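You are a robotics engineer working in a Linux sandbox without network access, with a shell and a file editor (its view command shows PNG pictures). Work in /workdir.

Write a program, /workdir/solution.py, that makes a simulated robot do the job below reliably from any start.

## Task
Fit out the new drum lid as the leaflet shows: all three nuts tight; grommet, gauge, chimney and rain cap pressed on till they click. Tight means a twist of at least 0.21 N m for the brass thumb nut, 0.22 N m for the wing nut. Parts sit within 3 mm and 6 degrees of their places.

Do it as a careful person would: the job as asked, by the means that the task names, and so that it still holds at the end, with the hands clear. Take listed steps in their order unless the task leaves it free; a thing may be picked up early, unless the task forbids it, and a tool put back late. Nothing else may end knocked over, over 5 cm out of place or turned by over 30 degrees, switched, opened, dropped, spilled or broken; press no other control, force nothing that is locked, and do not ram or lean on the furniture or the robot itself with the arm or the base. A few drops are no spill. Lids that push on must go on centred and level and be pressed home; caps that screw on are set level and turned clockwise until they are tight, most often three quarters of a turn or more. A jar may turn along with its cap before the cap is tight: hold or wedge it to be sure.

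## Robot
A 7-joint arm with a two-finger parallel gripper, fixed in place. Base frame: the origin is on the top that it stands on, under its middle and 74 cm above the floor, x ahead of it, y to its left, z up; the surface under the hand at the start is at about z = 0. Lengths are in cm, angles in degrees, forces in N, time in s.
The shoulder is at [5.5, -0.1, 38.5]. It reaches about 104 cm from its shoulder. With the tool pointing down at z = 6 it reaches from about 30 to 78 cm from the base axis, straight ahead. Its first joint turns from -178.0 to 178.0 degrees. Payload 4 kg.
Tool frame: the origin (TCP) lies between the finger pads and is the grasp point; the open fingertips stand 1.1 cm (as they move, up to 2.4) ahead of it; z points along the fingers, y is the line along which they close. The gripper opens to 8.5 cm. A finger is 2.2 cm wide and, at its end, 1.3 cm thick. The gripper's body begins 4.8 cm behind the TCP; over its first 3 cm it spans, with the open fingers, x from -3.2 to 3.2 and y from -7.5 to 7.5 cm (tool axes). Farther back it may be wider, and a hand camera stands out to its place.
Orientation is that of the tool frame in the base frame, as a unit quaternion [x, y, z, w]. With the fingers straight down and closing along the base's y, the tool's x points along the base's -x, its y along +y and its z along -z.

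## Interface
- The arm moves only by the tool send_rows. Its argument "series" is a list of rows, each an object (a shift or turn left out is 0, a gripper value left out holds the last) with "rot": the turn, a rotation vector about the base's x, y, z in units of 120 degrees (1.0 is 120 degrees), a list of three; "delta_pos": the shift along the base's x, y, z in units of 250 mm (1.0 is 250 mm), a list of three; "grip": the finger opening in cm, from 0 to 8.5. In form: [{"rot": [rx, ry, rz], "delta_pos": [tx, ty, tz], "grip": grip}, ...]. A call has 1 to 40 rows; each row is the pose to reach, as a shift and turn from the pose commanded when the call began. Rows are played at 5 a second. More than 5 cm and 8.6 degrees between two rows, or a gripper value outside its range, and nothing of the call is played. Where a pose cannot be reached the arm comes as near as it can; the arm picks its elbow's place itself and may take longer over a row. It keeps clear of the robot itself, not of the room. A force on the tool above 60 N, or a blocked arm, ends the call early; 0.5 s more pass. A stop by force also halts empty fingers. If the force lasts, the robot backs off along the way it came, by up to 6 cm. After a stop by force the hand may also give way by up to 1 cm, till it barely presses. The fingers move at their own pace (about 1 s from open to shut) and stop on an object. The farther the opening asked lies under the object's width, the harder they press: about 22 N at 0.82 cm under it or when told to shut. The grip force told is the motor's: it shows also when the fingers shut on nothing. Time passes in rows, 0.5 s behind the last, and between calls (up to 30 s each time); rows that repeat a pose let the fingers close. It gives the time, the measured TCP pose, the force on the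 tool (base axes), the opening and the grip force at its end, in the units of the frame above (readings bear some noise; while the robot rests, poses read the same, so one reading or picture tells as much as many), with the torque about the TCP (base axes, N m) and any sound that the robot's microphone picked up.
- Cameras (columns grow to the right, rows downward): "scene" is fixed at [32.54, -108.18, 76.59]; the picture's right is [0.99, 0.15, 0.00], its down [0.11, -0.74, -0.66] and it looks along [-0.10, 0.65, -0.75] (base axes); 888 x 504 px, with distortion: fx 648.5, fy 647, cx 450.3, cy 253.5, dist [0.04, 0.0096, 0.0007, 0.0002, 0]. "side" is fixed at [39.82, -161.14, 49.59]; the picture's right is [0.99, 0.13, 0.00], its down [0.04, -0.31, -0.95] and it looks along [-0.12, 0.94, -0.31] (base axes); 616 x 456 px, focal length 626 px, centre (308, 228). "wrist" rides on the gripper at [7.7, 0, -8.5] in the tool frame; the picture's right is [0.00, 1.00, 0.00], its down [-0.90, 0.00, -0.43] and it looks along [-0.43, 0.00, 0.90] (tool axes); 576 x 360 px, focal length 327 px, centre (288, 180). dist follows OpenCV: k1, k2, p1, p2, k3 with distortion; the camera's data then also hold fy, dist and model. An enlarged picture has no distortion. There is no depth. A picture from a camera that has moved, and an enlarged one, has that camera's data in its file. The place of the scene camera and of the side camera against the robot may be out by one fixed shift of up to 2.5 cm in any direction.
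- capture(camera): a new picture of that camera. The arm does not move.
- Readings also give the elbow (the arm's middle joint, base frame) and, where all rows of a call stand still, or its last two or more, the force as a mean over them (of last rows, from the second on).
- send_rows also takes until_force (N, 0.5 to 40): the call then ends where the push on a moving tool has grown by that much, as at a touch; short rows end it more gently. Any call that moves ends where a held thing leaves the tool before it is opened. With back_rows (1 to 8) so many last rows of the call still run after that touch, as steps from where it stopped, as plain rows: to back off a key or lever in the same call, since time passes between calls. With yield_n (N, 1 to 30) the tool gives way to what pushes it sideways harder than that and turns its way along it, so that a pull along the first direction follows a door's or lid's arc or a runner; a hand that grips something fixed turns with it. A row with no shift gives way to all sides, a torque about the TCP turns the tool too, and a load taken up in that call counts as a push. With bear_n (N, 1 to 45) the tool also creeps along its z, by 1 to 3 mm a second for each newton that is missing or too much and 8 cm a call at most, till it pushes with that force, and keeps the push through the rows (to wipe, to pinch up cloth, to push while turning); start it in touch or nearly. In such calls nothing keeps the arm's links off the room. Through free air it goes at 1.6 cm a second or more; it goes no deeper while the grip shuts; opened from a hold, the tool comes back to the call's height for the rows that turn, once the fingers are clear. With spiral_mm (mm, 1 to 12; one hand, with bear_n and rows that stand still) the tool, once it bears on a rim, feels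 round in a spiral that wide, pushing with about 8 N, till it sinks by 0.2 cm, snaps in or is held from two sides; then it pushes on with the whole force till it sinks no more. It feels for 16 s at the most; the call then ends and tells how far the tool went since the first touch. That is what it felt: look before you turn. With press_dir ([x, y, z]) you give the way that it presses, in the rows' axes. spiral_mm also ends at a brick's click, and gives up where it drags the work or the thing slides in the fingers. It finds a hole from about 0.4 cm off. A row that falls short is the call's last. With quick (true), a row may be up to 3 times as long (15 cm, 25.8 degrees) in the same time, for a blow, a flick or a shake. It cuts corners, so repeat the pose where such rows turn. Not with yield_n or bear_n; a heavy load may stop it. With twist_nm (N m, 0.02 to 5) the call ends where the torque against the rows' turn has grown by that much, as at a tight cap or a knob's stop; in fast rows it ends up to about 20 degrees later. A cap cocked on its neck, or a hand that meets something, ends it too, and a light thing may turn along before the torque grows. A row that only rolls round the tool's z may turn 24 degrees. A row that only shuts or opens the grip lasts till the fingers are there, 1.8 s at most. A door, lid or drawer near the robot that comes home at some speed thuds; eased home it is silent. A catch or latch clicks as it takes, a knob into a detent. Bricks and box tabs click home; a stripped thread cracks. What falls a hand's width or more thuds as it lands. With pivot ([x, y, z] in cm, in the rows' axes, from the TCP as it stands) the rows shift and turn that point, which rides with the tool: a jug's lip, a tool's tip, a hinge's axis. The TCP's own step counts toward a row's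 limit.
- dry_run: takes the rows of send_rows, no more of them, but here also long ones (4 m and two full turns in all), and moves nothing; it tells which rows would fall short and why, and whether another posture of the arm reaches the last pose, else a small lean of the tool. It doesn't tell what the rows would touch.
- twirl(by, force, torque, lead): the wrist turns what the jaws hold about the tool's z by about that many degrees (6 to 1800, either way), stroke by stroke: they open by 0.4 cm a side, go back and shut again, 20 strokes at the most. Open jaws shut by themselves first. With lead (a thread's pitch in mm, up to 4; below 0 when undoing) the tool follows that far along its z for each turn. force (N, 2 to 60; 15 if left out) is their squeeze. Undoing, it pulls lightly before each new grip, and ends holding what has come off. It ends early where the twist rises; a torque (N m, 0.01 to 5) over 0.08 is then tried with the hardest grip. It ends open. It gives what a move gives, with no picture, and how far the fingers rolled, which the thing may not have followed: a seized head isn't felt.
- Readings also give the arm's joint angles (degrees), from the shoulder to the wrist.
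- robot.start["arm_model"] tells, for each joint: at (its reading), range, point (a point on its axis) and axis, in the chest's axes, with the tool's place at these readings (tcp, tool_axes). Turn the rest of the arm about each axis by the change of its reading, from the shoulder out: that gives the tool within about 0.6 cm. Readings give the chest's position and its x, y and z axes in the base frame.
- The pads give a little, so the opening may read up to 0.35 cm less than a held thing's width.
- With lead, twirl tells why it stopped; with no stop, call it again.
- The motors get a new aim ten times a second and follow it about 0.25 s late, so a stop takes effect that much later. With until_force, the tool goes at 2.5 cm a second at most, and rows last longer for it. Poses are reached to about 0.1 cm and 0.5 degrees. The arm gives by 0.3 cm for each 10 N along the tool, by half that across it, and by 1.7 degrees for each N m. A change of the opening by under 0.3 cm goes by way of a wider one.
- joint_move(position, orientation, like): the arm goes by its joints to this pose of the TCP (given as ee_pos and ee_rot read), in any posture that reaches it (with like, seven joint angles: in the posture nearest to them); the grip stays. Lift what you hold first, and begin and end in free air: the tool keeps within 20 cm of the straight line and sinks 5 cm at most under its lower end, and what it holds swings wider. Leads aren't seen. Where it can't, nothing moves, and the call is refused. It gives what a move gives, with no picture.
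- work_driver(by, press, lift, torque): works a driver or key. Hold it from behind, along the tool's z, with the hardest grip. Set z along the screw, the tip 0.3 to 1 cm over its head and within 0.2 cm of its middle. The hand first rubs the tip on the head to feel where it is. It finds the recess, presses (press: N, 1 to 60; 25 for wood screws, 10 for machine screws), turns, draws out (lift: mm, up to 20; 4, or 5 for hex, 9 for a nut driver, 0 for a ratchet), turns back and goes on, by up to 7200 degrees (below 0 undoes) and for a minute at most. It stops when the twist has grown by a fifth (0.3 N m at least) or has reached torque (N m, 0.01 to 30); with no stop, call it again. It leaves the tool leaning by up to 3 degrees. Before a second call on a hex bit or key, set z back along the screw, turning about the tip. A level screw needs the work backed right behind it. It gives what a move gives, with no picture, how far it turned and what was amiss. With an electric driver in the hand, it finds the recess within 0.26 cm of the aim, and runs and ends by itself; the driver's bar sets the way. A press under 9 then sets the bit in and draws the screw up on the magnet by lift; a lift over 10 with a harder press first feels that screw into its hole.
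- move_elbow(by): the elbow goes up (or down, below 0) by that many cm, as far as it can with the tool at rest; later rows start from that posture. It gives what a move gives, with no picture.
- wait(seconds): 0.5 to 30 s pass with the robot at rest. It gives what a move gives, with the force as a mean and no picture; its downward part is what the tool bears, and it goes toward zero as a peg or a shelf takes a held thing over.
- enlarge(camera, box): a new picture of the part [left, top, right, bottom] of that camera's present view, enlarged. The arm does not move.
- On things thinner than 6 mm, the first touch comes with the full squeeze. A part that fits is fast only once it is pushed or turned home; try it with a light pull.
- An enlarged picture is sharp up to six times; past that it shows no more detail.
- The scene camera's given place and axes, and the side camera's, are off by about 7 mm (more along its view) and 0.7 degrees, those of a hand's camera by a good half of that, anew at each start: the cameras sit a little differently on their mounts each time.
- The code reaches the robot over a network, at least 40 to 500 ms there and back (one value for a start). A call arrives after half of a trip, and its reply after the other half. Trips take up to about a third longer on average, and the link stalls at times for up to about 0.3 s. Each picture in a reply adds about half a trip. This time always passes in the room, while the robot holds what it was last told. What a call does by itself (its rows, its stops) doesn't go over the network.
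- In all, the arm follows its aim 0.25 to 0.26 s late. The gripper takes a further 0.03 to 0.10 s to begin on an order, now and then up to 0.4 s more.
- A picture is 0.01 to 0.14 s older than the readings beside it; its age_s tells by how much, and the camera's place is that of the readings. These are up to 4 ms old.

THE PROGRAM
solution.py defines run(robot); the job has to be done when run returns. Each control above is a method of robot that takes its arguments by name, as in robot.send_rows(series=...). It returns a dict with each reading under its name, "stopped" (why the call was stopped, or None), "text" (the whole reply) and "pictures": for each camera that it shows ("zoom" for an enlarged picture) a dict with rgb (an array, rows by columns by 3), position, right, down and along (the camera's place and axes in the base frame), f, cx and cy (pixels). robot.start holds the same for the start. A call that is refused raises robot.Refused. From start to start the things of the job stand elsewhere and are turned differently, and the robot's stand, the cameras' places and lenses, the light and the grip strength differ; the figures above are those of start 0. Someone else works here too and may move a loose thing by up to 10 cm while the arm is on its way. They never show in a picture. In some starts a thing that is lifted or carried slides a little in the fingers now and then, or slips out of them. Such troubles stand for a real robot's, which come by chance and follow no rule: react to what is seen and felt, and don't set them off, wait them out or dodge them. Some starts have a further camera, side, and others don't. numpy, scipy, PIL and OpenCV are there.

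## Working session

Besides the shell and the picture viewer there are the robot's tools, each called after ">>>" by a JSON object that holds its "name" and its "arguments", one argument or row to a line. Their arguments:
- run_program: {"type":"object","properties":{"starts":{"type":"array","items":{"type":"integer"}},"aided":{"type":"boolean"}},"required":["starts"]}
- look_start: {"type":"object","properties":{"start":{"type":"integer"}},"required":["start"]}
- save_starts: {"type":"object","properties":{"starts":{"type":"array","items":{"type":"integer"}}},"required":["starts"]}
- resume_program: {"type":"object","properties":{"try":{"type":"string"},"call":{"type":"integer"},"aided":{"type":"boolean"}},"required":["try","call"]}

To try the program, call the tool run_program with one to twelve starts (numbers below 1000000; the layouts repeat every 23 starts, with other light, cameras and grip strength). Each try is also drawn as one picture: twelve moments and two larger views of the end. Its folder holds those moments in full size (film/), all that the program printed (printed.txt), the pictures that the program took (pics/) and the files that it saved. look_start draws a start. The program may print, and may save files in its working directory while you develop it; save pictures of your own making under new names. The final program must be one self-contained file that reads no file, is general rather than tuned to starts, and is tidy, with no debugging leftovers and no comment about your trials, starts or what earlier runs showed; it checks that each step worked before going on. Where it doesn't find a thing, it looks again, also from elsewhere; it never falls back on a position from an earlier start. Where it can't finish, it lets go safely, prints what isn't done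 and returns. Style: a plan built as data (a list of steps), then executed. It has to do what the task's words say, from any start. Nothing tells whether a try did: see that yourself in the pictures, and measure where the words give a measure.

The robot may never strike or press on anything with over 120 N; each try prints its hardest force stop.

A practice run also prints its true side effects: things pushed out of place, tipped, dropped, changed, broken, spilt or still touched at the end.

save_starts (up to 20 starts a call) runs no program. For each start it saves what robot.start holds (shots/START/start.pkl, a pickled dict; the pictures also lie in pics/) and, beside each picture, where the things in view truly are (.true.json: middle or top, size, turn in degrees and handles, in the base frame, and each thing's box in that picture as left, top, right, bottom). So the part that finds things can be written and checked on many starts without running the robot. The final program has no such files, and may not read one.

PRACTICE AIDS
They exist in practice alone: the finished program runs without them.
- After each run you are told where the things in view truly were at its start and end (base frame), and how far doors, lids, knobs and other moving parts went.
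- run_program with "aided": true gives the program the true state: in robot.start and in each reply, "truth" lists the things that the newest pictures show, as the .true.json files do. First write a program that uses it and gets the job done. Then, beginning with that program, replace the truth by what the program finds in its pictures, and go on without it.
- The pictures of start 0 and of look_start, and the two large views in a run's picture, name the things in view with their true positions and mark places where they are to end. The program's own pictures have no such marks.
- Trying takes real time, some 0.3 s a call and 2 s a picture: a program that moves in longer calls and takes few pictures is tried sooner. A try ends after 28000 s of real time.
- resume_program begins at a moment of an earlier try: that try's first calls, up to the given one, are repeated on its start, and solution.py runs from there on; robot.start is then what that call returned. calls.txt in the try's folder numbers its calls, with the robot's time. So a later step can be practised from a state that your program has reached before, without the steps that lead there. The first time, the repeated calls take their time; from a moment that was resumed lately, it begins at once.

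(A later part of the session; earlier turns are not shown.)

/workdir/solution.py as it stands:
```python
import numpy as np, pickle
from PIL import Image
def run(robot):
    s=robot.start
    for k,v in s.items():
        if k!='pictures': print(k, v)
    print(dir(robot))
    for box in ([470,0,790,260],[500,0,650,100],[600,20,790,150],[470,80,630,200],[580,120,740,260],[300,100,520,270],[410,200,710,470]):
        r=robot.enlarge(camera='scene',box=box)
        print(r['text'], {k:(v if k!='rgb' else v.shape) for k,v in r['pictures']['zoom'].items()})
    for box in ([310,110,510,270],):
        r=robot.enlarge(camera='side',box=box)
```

```bash
cd /workdir; cat > /tmp/a.py <<'EOF'
import json,glob,pickle,numpy as np
from PIL import Image
ims=[];ws=[]
for s in [0,1,2,3,4,5,6,7,8,9,11]:
    st=pickle.load(open(f'shots/{s}/start.pkl','rb'))
    T={}
    for f in glob.glob(f'shots/{s}/pics/*.true.json'):
        for t in json.load(open(f))['things']: T[(t['name'],tuple(t['centre']))]=t
    T=list(T.values())
    print(s, st['ee_pos'], st['joint angles'], list(st['pictures']), st['pictures']['scene']['position'], st['pictures']['scene']['f'], st['pictures']['scene']['rgb'].shape, st['pictures']['wrist']['f'],st['pictures']['wrist']['rgb'].shape)
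    b=[t for t in T if t['name']=='hardware board']
    b=b[0] if b else [t for t in T if t['name']=='damper disc'][0]
    a=np.radians(b['yaw']);R=np.array([[np.cos(a),np.sin(a)],[-np.sin(a),np.cos(a)]])
    for t in T:
        if 0<s<4 or t['name'] in('new drum lid','hardware board','leaflet'):
          print('   ',t['name'],t['centre'],t['size'],t['yaw'],t['foot_top_z'],np.round(R@(np.array(t['centre'][:2])-b['centre'][:2]),1))
    ims.append(Image.fromarray(st['pictures']['scene']['rgb']).resize((666,378)))
    ws.append(Image.fromarray(st['pictures']['wrist']['rgb']))
M=Image.new('RGB',(666*3,378*4))
for i,im in enumerate(ims): M.paste(im,(666*(i%3),378*(i//3)))
M.save('/tmp/m.png')
M=Image.new('RGB',(576*3,360*4))
for i,im in enumerate(ws): M.paste(im,(576*(i%3),360*(i//3)))
M.save('/tmp/w.png')
EOF
python3 /tmp/a.py
```

```text
0 [14.85, -43.51, 32.09] [-75.9, 22.8, 3.9, 94.1, -1.7, 63.1, -99.7] ['scene', 'wrist', 'side'] [  32.54 -108.18   76.59] 648.5 (504, 888, 3) 326.9 (360, 576, 3)
    new drum lid [13.8, -31.8, 5.0] [32.0, 32.0, 9.9] -46.0 [0.0, 9.9] [-35.7  -0.2]
    hardware board [39.2, -56.9, 2.8] [27.0, 31.0, 5.6] -45.0 [0.0, 5.6] [0. 0.]
    leaflet [44.4, -21.4, 13.3] [42.0, 19.3, 26.5] -41.0 [0.0, 26.5] [-21.4  28.8]
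1 [4.04, -45.79, 36.87] [-89.8, 22.1, 4.2, 85.7, -1.6, 72.2, -85.9] ['scene', 'wrist', 'side'] [  35.01 -115.81   67.36] 573.2 (504, 888, 3) 326.9 (360, 576, 3)
    new drum lid [13.9, -33.3, 5.0] [32.0, 32.0, 9.9] -46.0 [0.0, 9.9] [-27.2  -4.2]
    steel spacer [28.3, -53.7, 2.2] [1.8, 1.8, 2.4] -45.0 [1.0, 3.4] [-2.5 -8.5]
    steel spacer [31.8, -57.3, 2.2] [1.8, 1.8, 2.4] -45.0 [1.0, 3.4] [ 2.5 -8.6]
    wooden handle bar [28.6, -63.3, 2.8] [15.6, 2.6, 1.6] -45.0 [2.0, 3.6] [  4.5 -15.1]
    damper disc [36.1, -49.5, 2.9] [7.4, 7.4, 1.3] -45.0 [2.2, 3.5] [0. 0.]
    copper washer [42.4, -55.9, 2.2] [2.2, 2.2, 0.4] -45.0 [2.0, 2.4] [ 9.  -0.1]
    brass thumb nut [36.4, -61.9, 1.8] [2.9, 2.9, 1.5] -45.0 [1.0, 2.5] [ 9.  -8.6]
    brass thumb nut [41.0, -66.5, 1.8] [2.9, 2.9, 1.5] -45.0 [1.0, 2.5] [15.5 -8.6]
    wing nut [37.5, -72.1, 2.1] [3.8, 1.5, 2.2] -45.0 [1.0, 3.2] [ 17. -15.]
    chimney pipe [41.4, -42.8, 4.5] [4.4, 4.4, 7.0] -45.0 [1.0, 8.0] [-1.   8.5]
    red rain cap [47.4, -48.8, 3.0] [5.6, 5.6, 4.0] -45.0 [1.0, 5.0] [7.5 8.5]
    blue grommet [48.1, -60.8, 2.4] [2.6, 2.6, 2.0] -45.0 [1.4, 3.4] [16.5  0.5]
    pit gauge [53.7, -55.2, 4.5] [4.7, 4.7, 6.1] -45.0 [1.4, 7.5] [16.5  8.4]
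2 [46.07, -28.82, 36.99] [-20.0, 27.7, 25.7, 78.9, -12.0, 76.1, -134.0] ['scene', 'wrist', 'side'] [-48.01 -50.48  59.05] 667.7 (504, 888, 3) 326.9 (360, 576, 3)
    new drum lid [14.6, -34.7, 5.0] [32.0, 32.0, 9.9] -45.0 [0.0, 9.9] [-25.7  -4.7]
    steel spacer [28.3, -53.7, 2.2] [1.8, 1.8, 2.4] -45.0 [1.0, 3.4] [-2.5 -8.5]
    steel spacer [31.8, -57.3, 2.2] [1.8, 1.8, 2.4] -45.0 [1.0, 3.4] [ 2.5 -8.6]
    wooden handle bar [28.6, -63.3, 2.8] [15.6, 2.6, 1.6] -45.0 [2.0, 3.6] [  4.5 -15.1]
    damper disc [36.1, -49.5, 2.9] [7.4, 7.4, 1.3] -45.0 [2.2, 3.5] [0. 0.]
    copper washer [42.4, -55.9, 2.2] [2.2, 2.2, 0.4] -45.0 [2.0, 2.4] [ 9.  -0.1]
    brass thumb nut [36.4, -61.9, 1.8] [2.9, 2.9, 1.5] -45.0 [1.0, 2.5] [ 9.  -8.6]
    brass thumb nut [41.0, -66.5, 1.8] [2.9, 2.9, 1.5] -45.0 [1.0, 2.5] [15.5 -8.6]
    wing nut [37.5, -72.1, 2.1] [3.8, 1.5, 2.2] -45.0 [1.0, 3.2] [ 17. -15.]
    chimney pipe [41.4, -42.8, 4.5] [4.4, 4.4, 7.0] -45.0 [1.0, 8.0] [-1.   8.5]
    red rain cap [47.4, -48.8, 3.0] [5.6, 5.6, 4.0] -45.0 [1.0, 5.0] [7.5 8.5]
    blue grommet [48.1, -60.8, 2.4] [2.6, 2.6, 2.0] -45.0 [1.4, 3.4] [16.5  0.5]
    pit gauge [53.7, -55.2, 4.5] [4.7, 4.7, 6.1] -45.0 [1.4, 7.5] [16.5  8.4]
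    leaflet [37.5, -16.4, 13.3] [42.0, 19.3, 26.5] -44.0 [0.0, 26.5] [-22.4  24.4]
3 [20.32, -37.59, 34.34] [-65.3, 16.3, 5.1, 99.4, -1.6, 64.4, -109.0] ['scene', 'wrist', 'side'] [  46.1  -113.25   65.11] 548.4 (504, 888, 3) 326.9 (360, 576, 3)
    new drum lid [14.3, -31.7, 5.0] [32.0, 32.0, 9.9] -44.0 [0.0, 9.9] [-35.4   0.2]
    steel spacer [28.3, -53.7, 2.2] [1.8, 1.8, 2.4] -45.0 [1.0, 3.4] [-10.   -5.4]
    steel spacer [31.8, -57.3, 2.2] [1.8, 1.8, 2.4] -45.0 [1.0, 3.4] [-4.9 -5.5]
    wooden handle bar [28.6, -63.3, 2.8] [15.6, 2.6, 1.6] -45.0 [2.0, 3.6] [ -3. -12.]
    damper disc [36.1, -49.5, 2.9] [7.4, 7.4, 1.3] -45.0 [2.2, 3.5] [-7.4  3. ]
    copper washer [42.4, -55.9, 2.2] [2.2, 2.2, 0.4] -45.0 [2.0, 2.4] [1.6 3. ]
    brass thumb nut [36.4, -61.9, 1.8] [2.9, 2.9, 1.5] -45.0 [1.0, 2.5] [ 1.6 -5.5]
    brass thumb nut [41.0, -66.5, 1.8] [2.9, 2.9, 1.5] -45.0 [1.0, 2.5] [ 8.1 -5.5]
    wing nut [37.5, -72.1, 2.1] [3.8, 1.5, 2.2] -45.0 [1.0, 3.2] [  9.5 -12. ]
    chimney pipe [41.4, -42.8, 4.5] [4.4, 4.4, 7.0] -45.0 [1.0, 8.0] [-8.4 11.5]
    red rain cap [47.4, -48.8, 3.0] [5.6, 5.6, 4.0] -45.0 [1.0, 5.0] [ 0.1 11.5]
    blue grommet [48.1, -60.8, 2.4] [2.6, 2.6, 2.0] -45.0 [1.4, 3.4] [9.1 3.5]
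    pit gauge [53.7, -55.2, 4.5] [4.7, 4.7, 6.1] -45.0 [1.4, 7.5] [ 9.1 11.5]
    leaflet [44.0, -20.1, 13.3] [42.0, 19.3, 26.5] -42.0 [0.0, 26.5] [-22.6  29.4]
    hardware board [39.2, -56.9, 2.8] [27.0, 31.0, 5.6] -45.0 [0.0, 5.6] [0. 0.]
4 [44.56, -13.73, 35.78] [16.5, 20.4, 49.8, 97.5, -16.5, 69.8, -142.8] ['scene', 'wrist', 'side'] [-39.19 -37.09  71.16] 667.7 (504, 888, 3) 326.9 (360, 576, 3)
    new drum lid [14.8, -33.7, 5.0] [32.0, 32.0, 9.9] -40.0 [0.0, 9.9] [-26.2  -3.9]
    leaflet [46.3, -23.4, 13.3] [42.0, 19.3, 26.5] -44.0 [0.0, 26.5] [-11.2  25.7]
5 [24.99, -46.15, 32.06] [-66.3, 29.7, 2.4, 82.8, -1.3, 67.6, -111.2] ['scene', 'wrist', 'side'] [-41.23 -38.31  76.59] 667.7 (504, 888, 3) 326.9 (360, 576, 3)
    new drum lid [14.9, -32.6, 5.0] [32.0, 32.0, 9.9] -49.0 [0.0, 9.9] [-34.4  -0. ]
    hardware board [39.2, -56.9, 2.8] [27.0, 31.0, 5.6] -45.0 [0.0, 5.6] [0. 0.]
    leaflet [44.1, -19.8, 13.3] [42.0, 19.3, 26.5] -48.0 [0.0, 26.5] [-22.8  29.7]
6 [46.66, -27.79, 33.25] [-21.1, 28.9, 21.4, 83.5, -10.9, 69.7, -136.2] ['scene', 'wrist', 'side'] [-38.52 -36.59  72.77] 667.7 (504, 888, 3) 326.9 (360, 576, 3)
    new drum lid [14.5, -33.4, 5.0] [32.0, 32.0, 9.9] -46.0 [0.0, 9.9] [-34.1  -0.8]
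    leaflet [44.0, -21.0, 13.3] [42.0, 19.3, 26.5] -46.0 [0.0, 26.5] [-22.   28.8]
    hardware board [39.2, -56.9, 2.8] [27.0, 31.0, 5.6] -45.0 [0.0, 5.6] [0. 0.]
7 [-4.72, -45.73, 35.14] [-99.2, 24.4, 6.2, 85.6, -2.7, 70.2, -74.2] ['scene', 'wrist', 'side'] [  40.76 -139.2    93.63] 667.7 (504, 888, 3) 326.9 (360, 576, 3)
    new drum lid [15.5, -33.7, 5.0] [32.0, 32.0, 9.9] -51.0 [0.0, 9.9] [-25.7  -3.4]
8 [51.02, -18.73, 33.13] [-0.1, 30.2, 36.3, 85.1, -18.4, 70.7, -141.3] ['scene', 'wrist', 'side'] [-36.65 -18.    68.06] 667.7 (504, 888, 3) 326.9 (360, 576, 3)
    new drum lid [15.1, -33.2, 5.0] [32.0, 32.0, 9.9] -44.0 [0.0, 9.9] [-26.4  -3.3]
    leaflet [47.6, -23.0, 13.3] [42.0, 19.3, 26.5] -43.0 [0.0, 26.5] [-10.6  26.9]
9 [12.27, -49.49, 35.85] [-71.3, 28.3, 18.8, 78.9, -9.1, 74.3, -89.5] ['scene', 'wrist', 'side'] [  50.48 -114.08   59.85] 549.9 (504, 888, 3) 326.9 (360, 576, 3)
    new drum lid [13.4, -31.6, 5.0] [32.0, 32.0, 9.9] -44.0 [0.0, 9.9] [-28.7  -3.4]
11 [42.18, -25.4, 29.84] [-20.7, 24.6, 20.6, 97.2, -9.7, 59.9, -135.5] ['scene', 'wrist', 'side'] [-42.9  -15.61  60.45] 667.7 (504, 888, 3) 326.9 (360, 576, 3)
    new drum lid [14.7, -32.4, 5.0] [32.0, 32.0, 9.9] -47.0 [0.0, 9.9] [-34.6   0. ]
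    leaflet [45.5, -22.1, 13.3] [42.0, 19.3, 26.5] -48.0 [0.0, 26.5] [-20.2  29.1]
    hardware board [39.2, -56.9, 2.8] [27.0, 31.0, 5.6] -45.0 [0.0, 5.6] [0. 0.]
```

View /tmp/m.png

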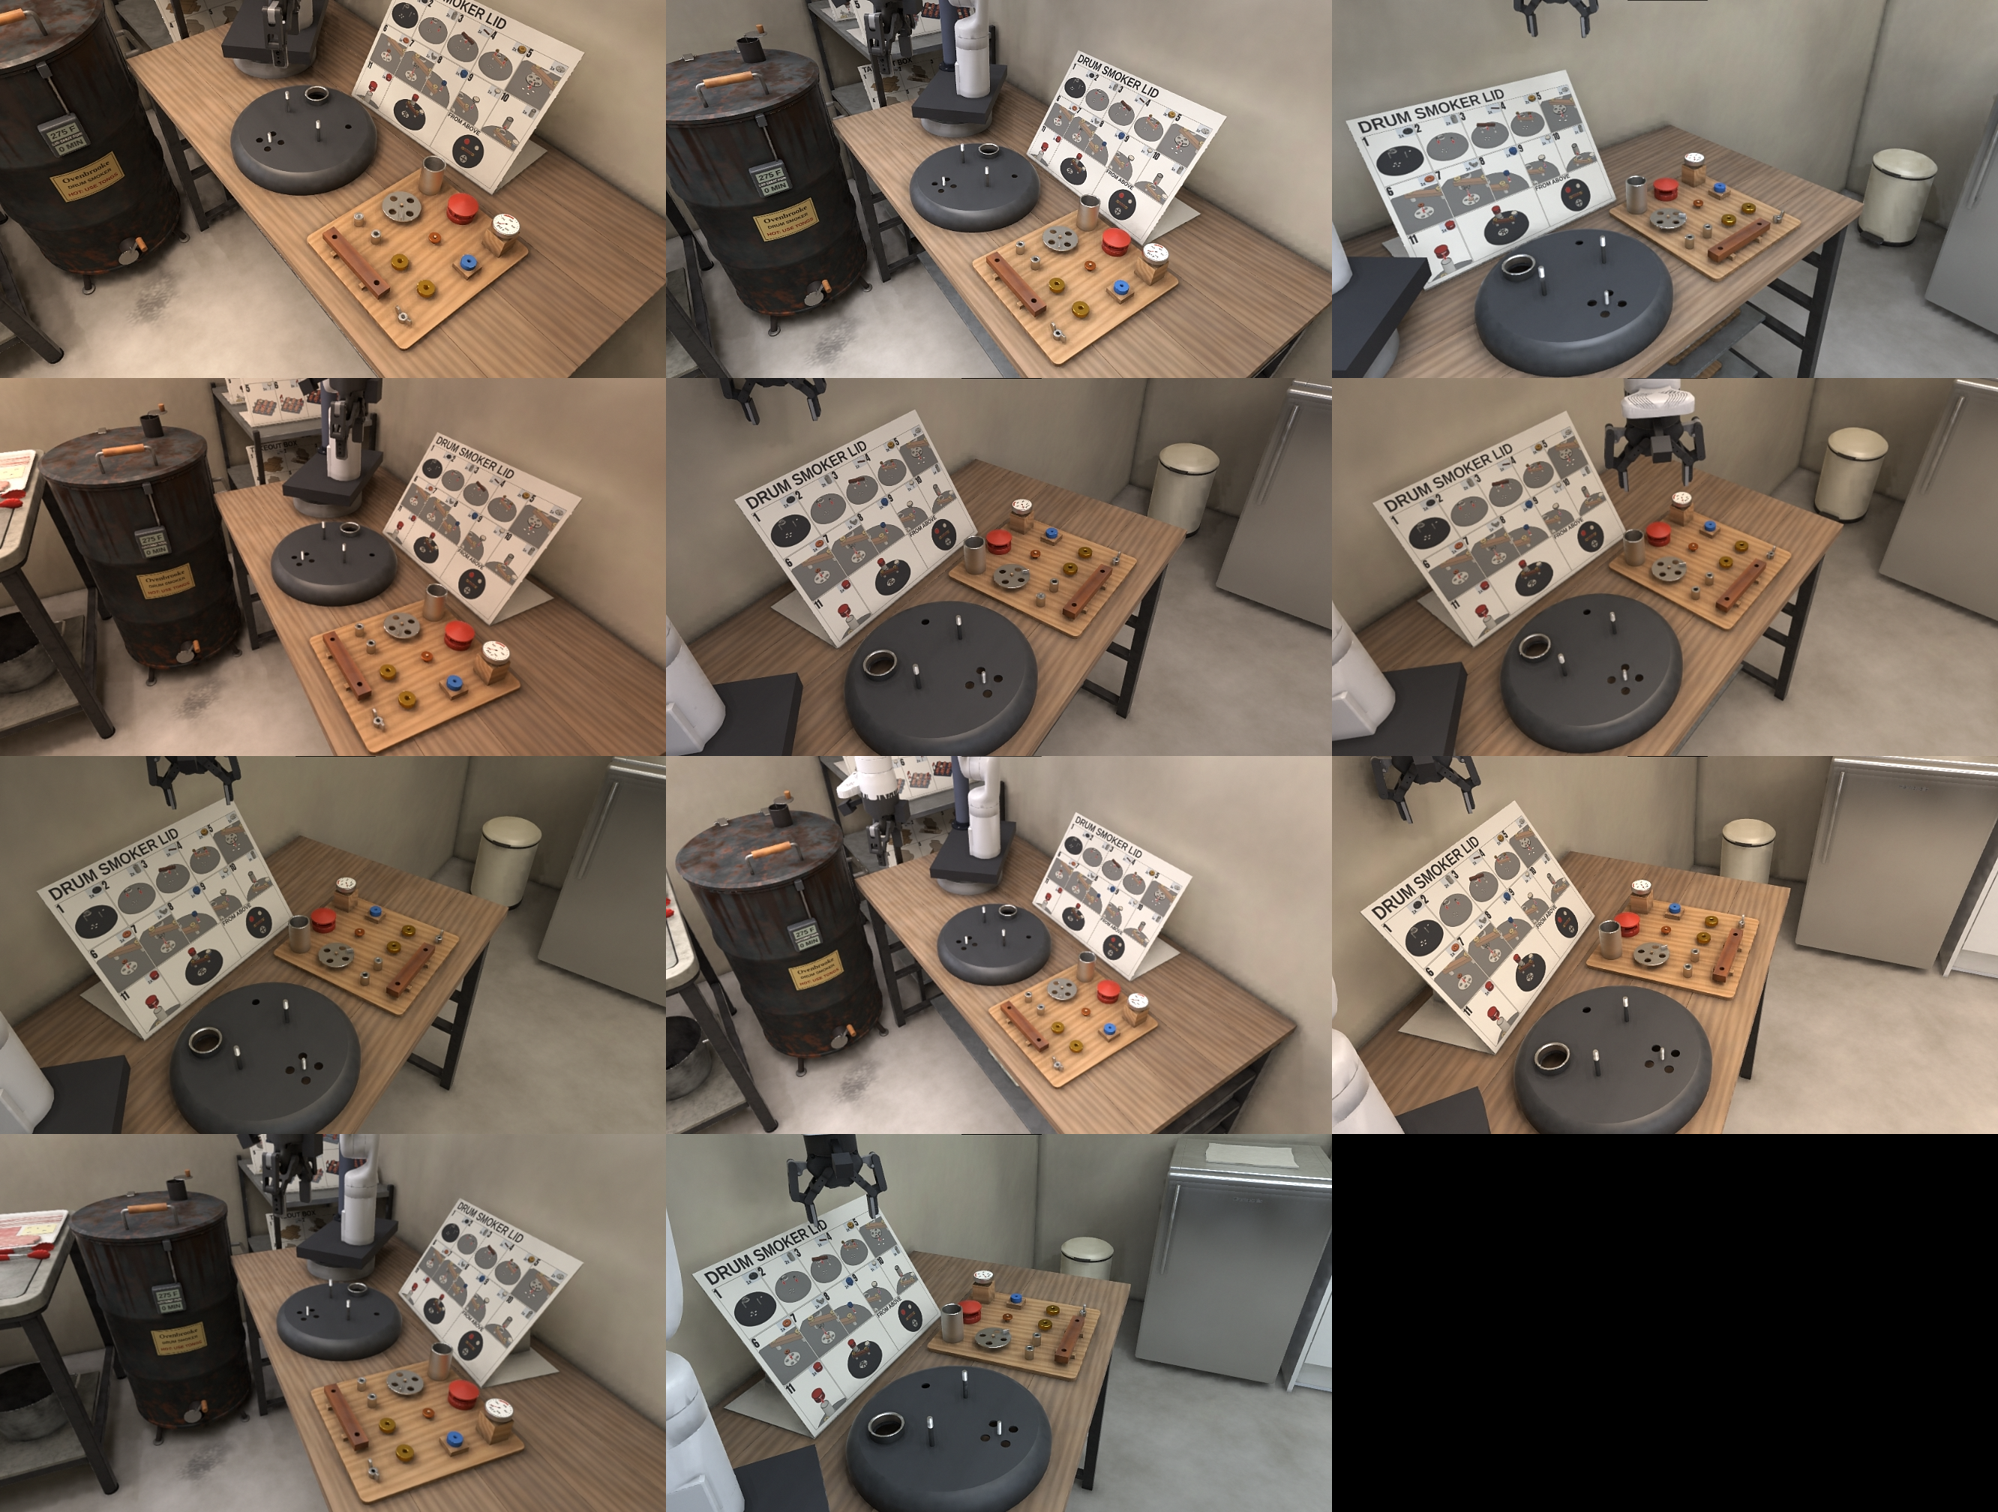

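View /tmp/w.png

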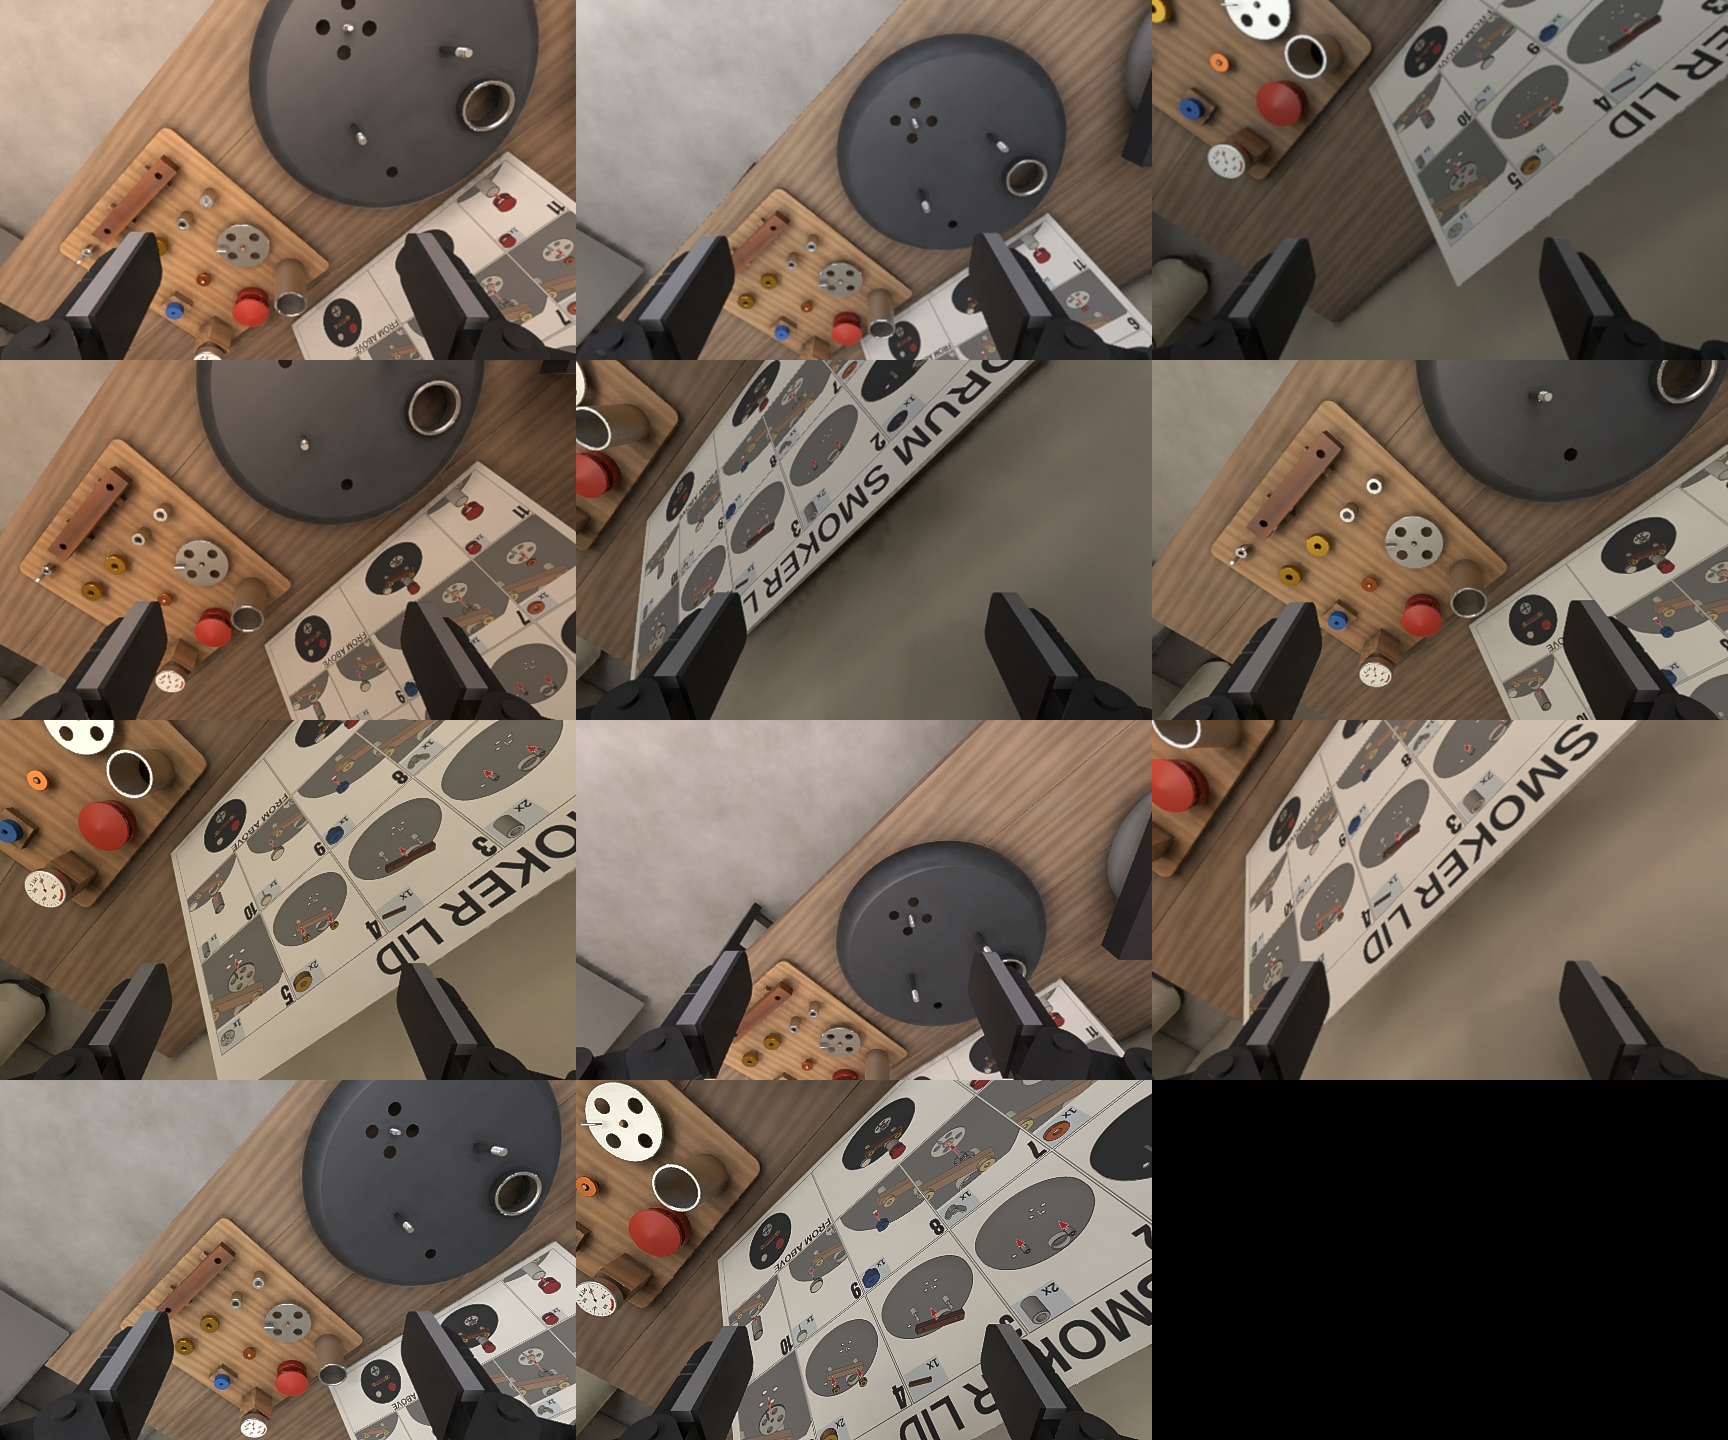

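```bash
mkdir -p /workdir/dev; cd /workdir; cat > dev/base0.py <<'EOF'
import numpy as np, pickle, time, os
from scipy.spatial.transform import Rotation as Rot
def down(yaw, lean=(0,0,0)):
    a=np.radians(yaw); x=np.array([np.cos(a),np.sin(a),0]); z=np.array([0,0,-1.])
    return Rot.from_rotvec(lean,degrees=True)*Rot.from_matrix(np.stack([x,np.cross(z,x),z],1))
class Arm:
    def __init__(s,robot):
        s.r=robot; s.last=robot.start; s.log=[]
    @property
    def p(s): return np.array(s.last['ee_pos'])
    @property
    def R(s): return Rot.from_quat(s.last['ee_rot'])
    def rows(s,p,R,grip=None,step=4.,ang=8.,hold=1):
        d=np.array(p)-s.p; w=(R*s.R.inv()).as_rotvec(degrees=True)
        n=int(max(1,np.ceil(np.linalg.norm(d)/step),np.ceil(np.linalg.norm(w)/ang)))
        out=[]
        for k in list(range(1,n+1))+[n]*hold:
            row=dict(delta_pos=list(d*k/n/25),rot=list(w*k/n/120))
            if grip is not None: row['grip']=grip
            out.append(row)
        return out
    def go(s,p,R,grip=None,step=4.,ang=8.,hold=1,**kw):
        t=time.time()
        s.last=s.r.send_rows(series=s.rows(p,R,grip,step,ang,hold),**kw)
        print('go',np.round(p,2),'err',np.round(s.p-p,2),np.round((s.R*R.inv()).as_rotvec(degrees=True),2),s.last['stopped'],s.last['joint angles'],s.last['ft_force'],s.last['grip_width'],list(s.last.get('pictures',{})),'t',s.last['t'],round(time.time()-t,1))
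        return s.last
    def snap(s,name,box=None,cam='wrist'):
        t=time.time()
        if box is None: r=s.r.capture(camera=cam); pic=r['pictures'][cam]
        else: r=s.r.enlarge(camera=cam,box=box); pic=r['pictures']['zoom']
        s.log.append(dict(name=name,pic=pic,p=s.p,q=s.last['ee_rot'],box=box,grip=s.last['grip_width']))
        pickle.dump(s.log,open('log.pkl','wb'))
        return r
EOF
cat dev/base0.py > solution.py; cat >> solution.py <<'EOF'
def run(robot):
    a=Arm(robot)
    print(os.getcwd(), os.path.exists('/workdir/dev/base0.py'))
    r=a.go([25,-45,32],down(180)); print(r['text'])
    r=a.go([25,-45,32],down(-90)); 
    r=a.go([25,-45,32],down(-55)); 
    for name,p in dict(wing=[37.5,-72.1,3.2],wingup=[37.5,-72.1,12],wingup2=[37.5,-72.1,20],gauge=[53.7,-55.2,8],gaugeup=[53.7,-55.2,18],nut=[41,-66.5,3],collar=[16,-22,8],collarup=[16,-22,22],stud=[9.5,-27.5,8],studup=[9.5,-27.5,18]).items():
        for yaw in (-135,-55,35):
            r=robot.dry_run(series=a.rows(p,down(yaw),step=8,ang=20,hold=0)); print(name,yaw,r['text'])
    a.go([13.8,-31.8,25],down(-55)); r=a.snap('lid'); print(r['text'],r.keys())
    a.go([13.8,-31.8,25],down(-135)); a.snap('lid'); 
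    r=a.snap('lid',[144,40,432,220]); print(r['text'],r['pictures']['zoom']['rgb'].shape)
    r=a.snap('lid',[240,100,336,160]); print(r['text'],r['pictures']['zoom']['rgb'].shape)
    a.go([33,-53,25],down(-55)); a.snap('board')
    a.snap('board',[144,40,432,220])
    a.go([36.1,-49.5,10],down(-135)); a.snap('disc'); a.snap('disc',[192,120,384,240])
    a.go([36.1,-49.5,28],down(-135))
    # leaflet
    z=np.array([np.cos(np.radians(49))*.8,np.sin(np.radians(49))*.8,-.6]); x=np.array([z[0]/.8*.6,z[1]/.8*.6,.8])
    a.go([28,-38,28],down(-45))
    a.go([28,-38,28],down(49))
    z=np.array([np.cos(np.radians(49))*.8,np.sin(np.radians(49))*.8,-.6])
    R=Rot.from_matrix(np.stack([x,np.cross(z,x),z],1))
    a.go([26,-42,24],R); a.snap('leaflet')
    for i in range(3):
        for j in range(2):
            a.snap('leaflet',[60+i*150,40+j*110,60+i*150+176,40+j*110+110])
EOF
```

```text
(no output)
```

>>> {"name": "run_program", "arguments": {
  "starts": [0],
  "aided": true
}}

```text
start 0: the program ran to its end; ended at 33 s after 56 calls; force stops 0; side effects: none; picture: runs/003_start0/film.png
truly, at the start (base frame, cm): new drum lid middle [13.8, -31.8, 5.0], turned -46.0 degrees; steel spacer middle [28.3, -53.7, 2.2], turned -45.0 degrees; steel spacer middle [31.8, -57.3, 2.2], turned -45.0 degrees; wooden handle bar middle [28.6, -63.3, 2.8], turned -45.0 degrees; damper disc middle [36.1, -49.5, 2.9], turned -45.0 degrees; copper washer middle [42.4, -55.9, 2.2], turned -45.0 degrees; brass thumb nut middle [36.4, -61.9, 1.8], turned -45.0 degrees; brass thumb nut middle [41.0, -66.5, 1.8], turned -45.0 degrees; wing nut middle [37.5, -72.1, 2.1], turned -45.0 degrees; chimney pipe middle [41.4, -42.8, 4.5], turned -45.0 degrees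; red rain cap middle [47.4, -48.8, 3.0], turned -45.0 degrees; blue grommet middle [48.1, -60.8, 2.4], turned -45.0 degrees; pit gauge middle [53.7, -55.2, 4.5], turned -45.0 degrees; hardware board middle [39.2, -56.9, 2.8], turned -45.0 degrees; leaflet middle [44.4, -21.4, 13.3], turned -41.0 degrees
truly, at the end (base frame, cm): new drum lid middle [13.8, -31.8, 5.0], turned -46.0 degrees; steel spacer middle [28.3, -53.7, 2.2], turned -45.0 degrees; steel spacer middle [31.8, -57.3, 2.2], turned -45.0 degrees; wooden handle bar middle [28.6, -63.3, 2.8], turned -45.0 degrees; damper disc middle [36.1, -49.5, 2.9], turned -45.0 degrees; copper washer middle [42.4, -55.9, 2.2], turned -45.0 degrees; brass thumb nut middle [36.4, -61.9, 1.8], turned -45.0 degrees; brass thumb nut middle [41.0, -66.5, 1.8], turned -45.0 degrees; wing nut middle [37.5, -72.1, 2.1], turned -45.0 degrees; chimney pipe middle [41.4, -42.8, 4.5], turned -45.0 degrees; red rain cap middle [47.4, -48.8, 3.0], turned -45.0 degrees; blue grommet middle [48.1, -60.8, 2.4], turned -45.0 degrees; pit gauge middle [53.7, -55.2, 4.5], turned -45.0 degrees; leaflet middle [44.4, -21.4, 13.3], turned -41.0 degrees; hardware board middle [39.2, -56.9, 2.8], turned -45.0 degrees
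truly, parts that move: brown takeout box right front ear turns from 90 (shut) to 0 (open) degrees: -0 at the start, -0 to -0 on the way, -0 at the end
rt: row 5 (row 5: joint 4 at its end (1 is at the shoulder); short by 2.1 cm and 4.0 degrees; no clear posture reaches the last pose from here; it does with the tool turned by [-11.0, -11.0, 0.0] degrees about the base axes)
nut -55 would fall short: row 5 (row 5: joint 4 at its end (1 is at the shoulder); short by 2.1 cm and 0.0 degrees; no clear posture reaches the last pose from here; it does with the tool turned by [-12.0, -9.0, 0.0] degrees about the base axes)
nut 35 would fall short: row 5 (row 5: joint 4 at its end (1 is at the shoulder); short by 2.4 cm and 6.0 degrees; no clear posture reaches the last pose from here; it does with the tool turned by [-12.0, -9.0, 0.0] degrees about the base axes)
collar -135 every row is in reach
collar -55 every row is in reach
collar 35 every row is in reach
collarup -135 every row is in reach
collarup -55 every row is in reach
collarup 35 every row is in reach
stud -135 every row is in reach
stud -55 every row is in reach
stud 35 every row is in reach
studup -135 every row is in reach
studup -55 every row is in reach
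studup 35 every row is in reach
go [ 13.8 -31.8  25. ] err [ 0.   -0.18  0.06] [-0.1   0.05 -0.13] None [-97.9, 18.1, -26.7, 120.4, 11.8, 43.9, 8.7] [0.0, 0.4, -0.1] 8.52 [] t 11.6 1.3
taken dict_keys(['stopped', 'text', 'taken', 'truth', 'pictures'])
go [ 13.8 -31.8  25. ] err [-0.01  0.25  0.03] [-0.38 -0.28  0.18] None [-84.0, 15.5, -9.1, 122.0, 3.4, 42.3, -62.2] [0.6, -0.2, 0.0] 8.52 [] t 14.6 1.5
2.00 times; it has an f, cx and cy of its own (360, 576, 3)
6.00 times; it has an f, cx and cy of its own (360, 576, 3)
go [ 33 -53  25] err [-0.09  0.09 -0.04] [-0.15  0.21 -0.03] None [-75.2, 48.7, -26.1, 65.6, 20.9, 70.0, -5.2] [0.2, 0.1, -0.2] 8.52 [] t 17.9 1.4
go [ 36.1 -49.5  10. ] err [ 0.22 -0.12  0.22] [-0.04  0.11 -0.08] None [-61.3, 56.0, -5.1, 76.0, 5.7, 48.4, -80.5] [0.1, -0.1, -0.7] 8.52 [] t 21.1 1.8
go [ 36.1 -49.5  28. ] err [-0.27 -0.06  0.08] [ 0.03 -0.36  0.03] None [-62.3, 42.4, -6.1, 67.5, 4.0, 70.2, -78.6] [-0.2, 0.4, -0.8] 8.52 [] t 23.4 1.0
go [ 28 -38  28] err [ 0.25  0.15 -0.3 ] [-0.3  -0.12 -0.18] None [-80.3, 28.7, -30.0, 98.7, 16.8, 56.8, -1.1] [-0.6, -0.1, 0.0] 8.52 [] t 26.6 2.1
go [ 28 -38  28] err [-0.16 -0.09  0.01] [-0.21 -0.09  0.13] None [-95.5, 36.7, -55.8, 97.8, 33.6, 63.6, 78.5] [0.3, -0.2, 0.2] 8.52 [] t 29.8 1.5
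go [ 26 -42  24] err [0.02 0.11 0.01] [ 0.01 -0.28  0.07] None [-111.5, 74.0, -64.6, 67.6, 12.5, 88.2, 109.0] [0.4, -0.2, -0.9] 8.52 [] t 32.0 1.7
```

```bash
cd /workdir; ls runs runs/003_start0 runs/003_start0/pics; head -40 runs/003_start0/printed.txt | cut -c1-400; cat > dev/mont.py <<'EOF'
import sys
from PIL import Image
def mont(files,out,cols=3,scale=1):
    ims=[Image.open(f) if isinstance(f,str) else Image.fromarray(f) for f in files]
    w=int(max(i.width for i in ims)*scale);h=int(max(i.height for i in ims)*scale)
    M=Image.new('RGB',(w*min(cols,len(ims)),h*((len(ims)+cols-1)//cols)))
    for i,im in enumerate(ims): M.paste(im.resize((int(im.width*scale),int(im.height*scale)),Image.LANCZOS),(w*(i%cols),h*(i//cols)))
    M.save(out)
if __name__=='__main__': mont(sys.argv[3:],sys.argv[1],int(sys.argv[2]))
EOF
python3 dev/mont.py /tmp/m.png 3 $(ls runs/003_start0/pics/*.png | tail -15)
```

```text
runs:
001_start0
003_start0

runs/003_start0:
calls.txt
film
film.png
log.pkl
pics
printed.txt
solution.py

runs/003_start0/pics:
000_scene.json
000_scene.png
000_side.json
000_side.png
000_wrist.json
000_wrist.png
037_wrist.json
037_wrist.png
039_wrist.json
039_wrist.png
040_zoom.json
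040_zoom.png
041_zoom.json
041_zoom.png
044_wrist.json
044_wrist.png
045_zoom.json
045_zoom.png
047_wrist.json
047_wrist.png
048_zoom.json
048_zoom.png
055_wrist.json
055_wrist.png
056_zoom.json
056_zoom.png
057_zoom.json
057_zoom.png
058_zoom.json
058_zoom.png
059_zoom.json
059_zoom.png
060_zoom.json
060_zoom.png
061_zoom.json
061_zoom.png
/workdir/runs/003_start0 True
go [ 25 -45  32] err [-0.02  0.01 -0.1 ] [0.   0.11 0.  ] None [-64.8, 28.4, 3.9, 85.3, -2.0, 66.4, -111.0] [1.1, 0.0, -0.1] 8.52 [] t 1.4 0.8
t: 1.4
ee_pos: [24.98, -44.99, 31.9]
ee_rot: [0.0, 1.0, 0.0, -0.001]
ft_force: [1.1, 0.0, -0.1]
wrist_torque: [0.02, -0.01, -0.02]
grip_width: 8.52
finger_force: 0.1
joint angles: [-64.8, 28.4, 3.9, 85.3, -2.0, 66.4, -111.0]
elbow: [13.92, -18.26, 75.62]
joints allow a turn about the tool's z of: [110.0, -340.0]
chest position: [-0.01, 0.02, 38.46]
chest axes: [[1.0, 0.0001, 0.0], [-0.0001, 1.0, 0.0], [0.0, 0.0, 1.0]]
go [ 25 -45  32] err [ 0.11 -0.03  0.1 ] [0.08 0.08 0.08] None [-78.7, 30.0, -18.4, 84.1, 9.8, 67.6, -31.1] [0.4, 0.7, -0.1] 8.52 [] t 4.7 1.5
go [ 25 -45  32] err [-0.1   0.   -0.08] [ 0.05  0.1  -0.03] None [-84.3, 31.3, -27.5, 84.5, 15.2, 67.9, -0.5] [0.6, 0.1, -0.6] 8.52 [] t 6.5 0.9
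wing -135 would fall short: row 6 (row 6: joint 4 at its end (1 is at the shoulder); short by 6.9 cm and 13.0 degrees; no clear posture reaches the last pose from here; it does with the tool turned by [-21.0, -21.0, 0.0] degrees about the base axes)
wing -55 would fall short: row 6 (row 6: joint 4 at its end (1 is at the shoulder); short by 7.0 cm and 0.0 degrees; no clear posture reaches the last pose from here; it does with the tool turned by [-25.0, -17.0, 0.0] degrees about the base axes)
wing 35 would fall short: row 6 (row 6: joint 4 at its end (1 is at the shoulder); short by 7.1 cm and 16.0 degrees; no clear posture reaches the last pose from here; it does with the tool turned by [-25.0, -17.0, 0.0] degrees about the base axes)
wingup -135 would fall short: row 5 (row 5: joint 4 at its end (1 is at the shoulder); short by 6.5 cm and 14.0 degrees; no clear posture reaches the last pose from here; it does with the tool turned by [-21.0, -21.0, 0.0] degrees about the base axes)
wingup -55 would fall short: row 5 (row 5: joint 4 at its end (1 is at the shoulder); short by 6.5 cm and 0.0 degrees; no clear posture reaches the last pose from here; it does with the tool turned by [-25.0, -17.0, 0.0] degrees about the base axes)
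wingup 35 would fall short: row 5 (row 5: joint 4 at its end (1 is at the shoulder); short by 6.7 cm and 17.0 degrees; no clear posture reaches the last pose from here; it does with the tool turned by [-25.0, -17.0, 0.0] degrees about the base axes)
wingup2 -135 would fall short: row 4, 5 (row 4: joint 4 at its end (1 is at the shoulder); short by 0.6 cm and 1.0 degrees; no clear posture reaches the last pose from here; it does with the tool turned by [-21.0, -21.0, 0.0] degrees about the base axes)
wingup2 -55 would fall short: row 4, 5 (row 4: joint 4 at its end (1 is at the shoulder); short by 0.7 cm and 0.0 degrees; no clear posture reaches the last pose from here; it does with the tool turned by [-25.0, -17.0, 0.0] degrees about the base axes)
wingup2 35 would fall short: row 4, 5 (row 4: joint 4 at its end (1 is at the shoulder); short by 0.8 cm and 2.0 degrees; no clear posture reaches the last pose from here; it does with the tool turned by [-25.0, -17.0, 0.0] degrees about the base axes)
gauge -135 every row is in reach
gauge -55 every row is in reach
gauge 35 every row is in reach
gaugeup -135 every row is in reach
gaugeup -55 every row is in reach
gaugeup 35 every row is in reach
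nut -135 would fall short: row 5 (row 5: joint 4 at its end (1 is at the shoulder); short by 2.1 cm and 4.0 degrees; no clear posture reaches the last pose from here; it does with the tool turned by [-11.0, -11.0, 0.0] degrees about the base axes)
nut -55 would fall short: row 5 (row 5: joint 4 at its end (1 is at the shoulder); short by 2.1 cm and 0.0 degrees; no clear posture reaches the last pose from here; it does with the tool turned by [-12.0, -9.0, 0.0] degrees about the base axes)
nut 35 would fall short: row 5 (row 5: joint 4 at its end (1 is at the shoulder); short by 2.4 cm and 6.0 degrees; no clear posture reaches the last pose from here; it does with the tool turned by [-12.0, -9.0, 0.0] degrees about the base axes)
collar -135 every row is in reach
collar -55 every row is in reach
collar 35 every row is in reach
collarup -135 every row is in reach
collarup -55 every row is in reach
collarup 35 every row is in reach
```

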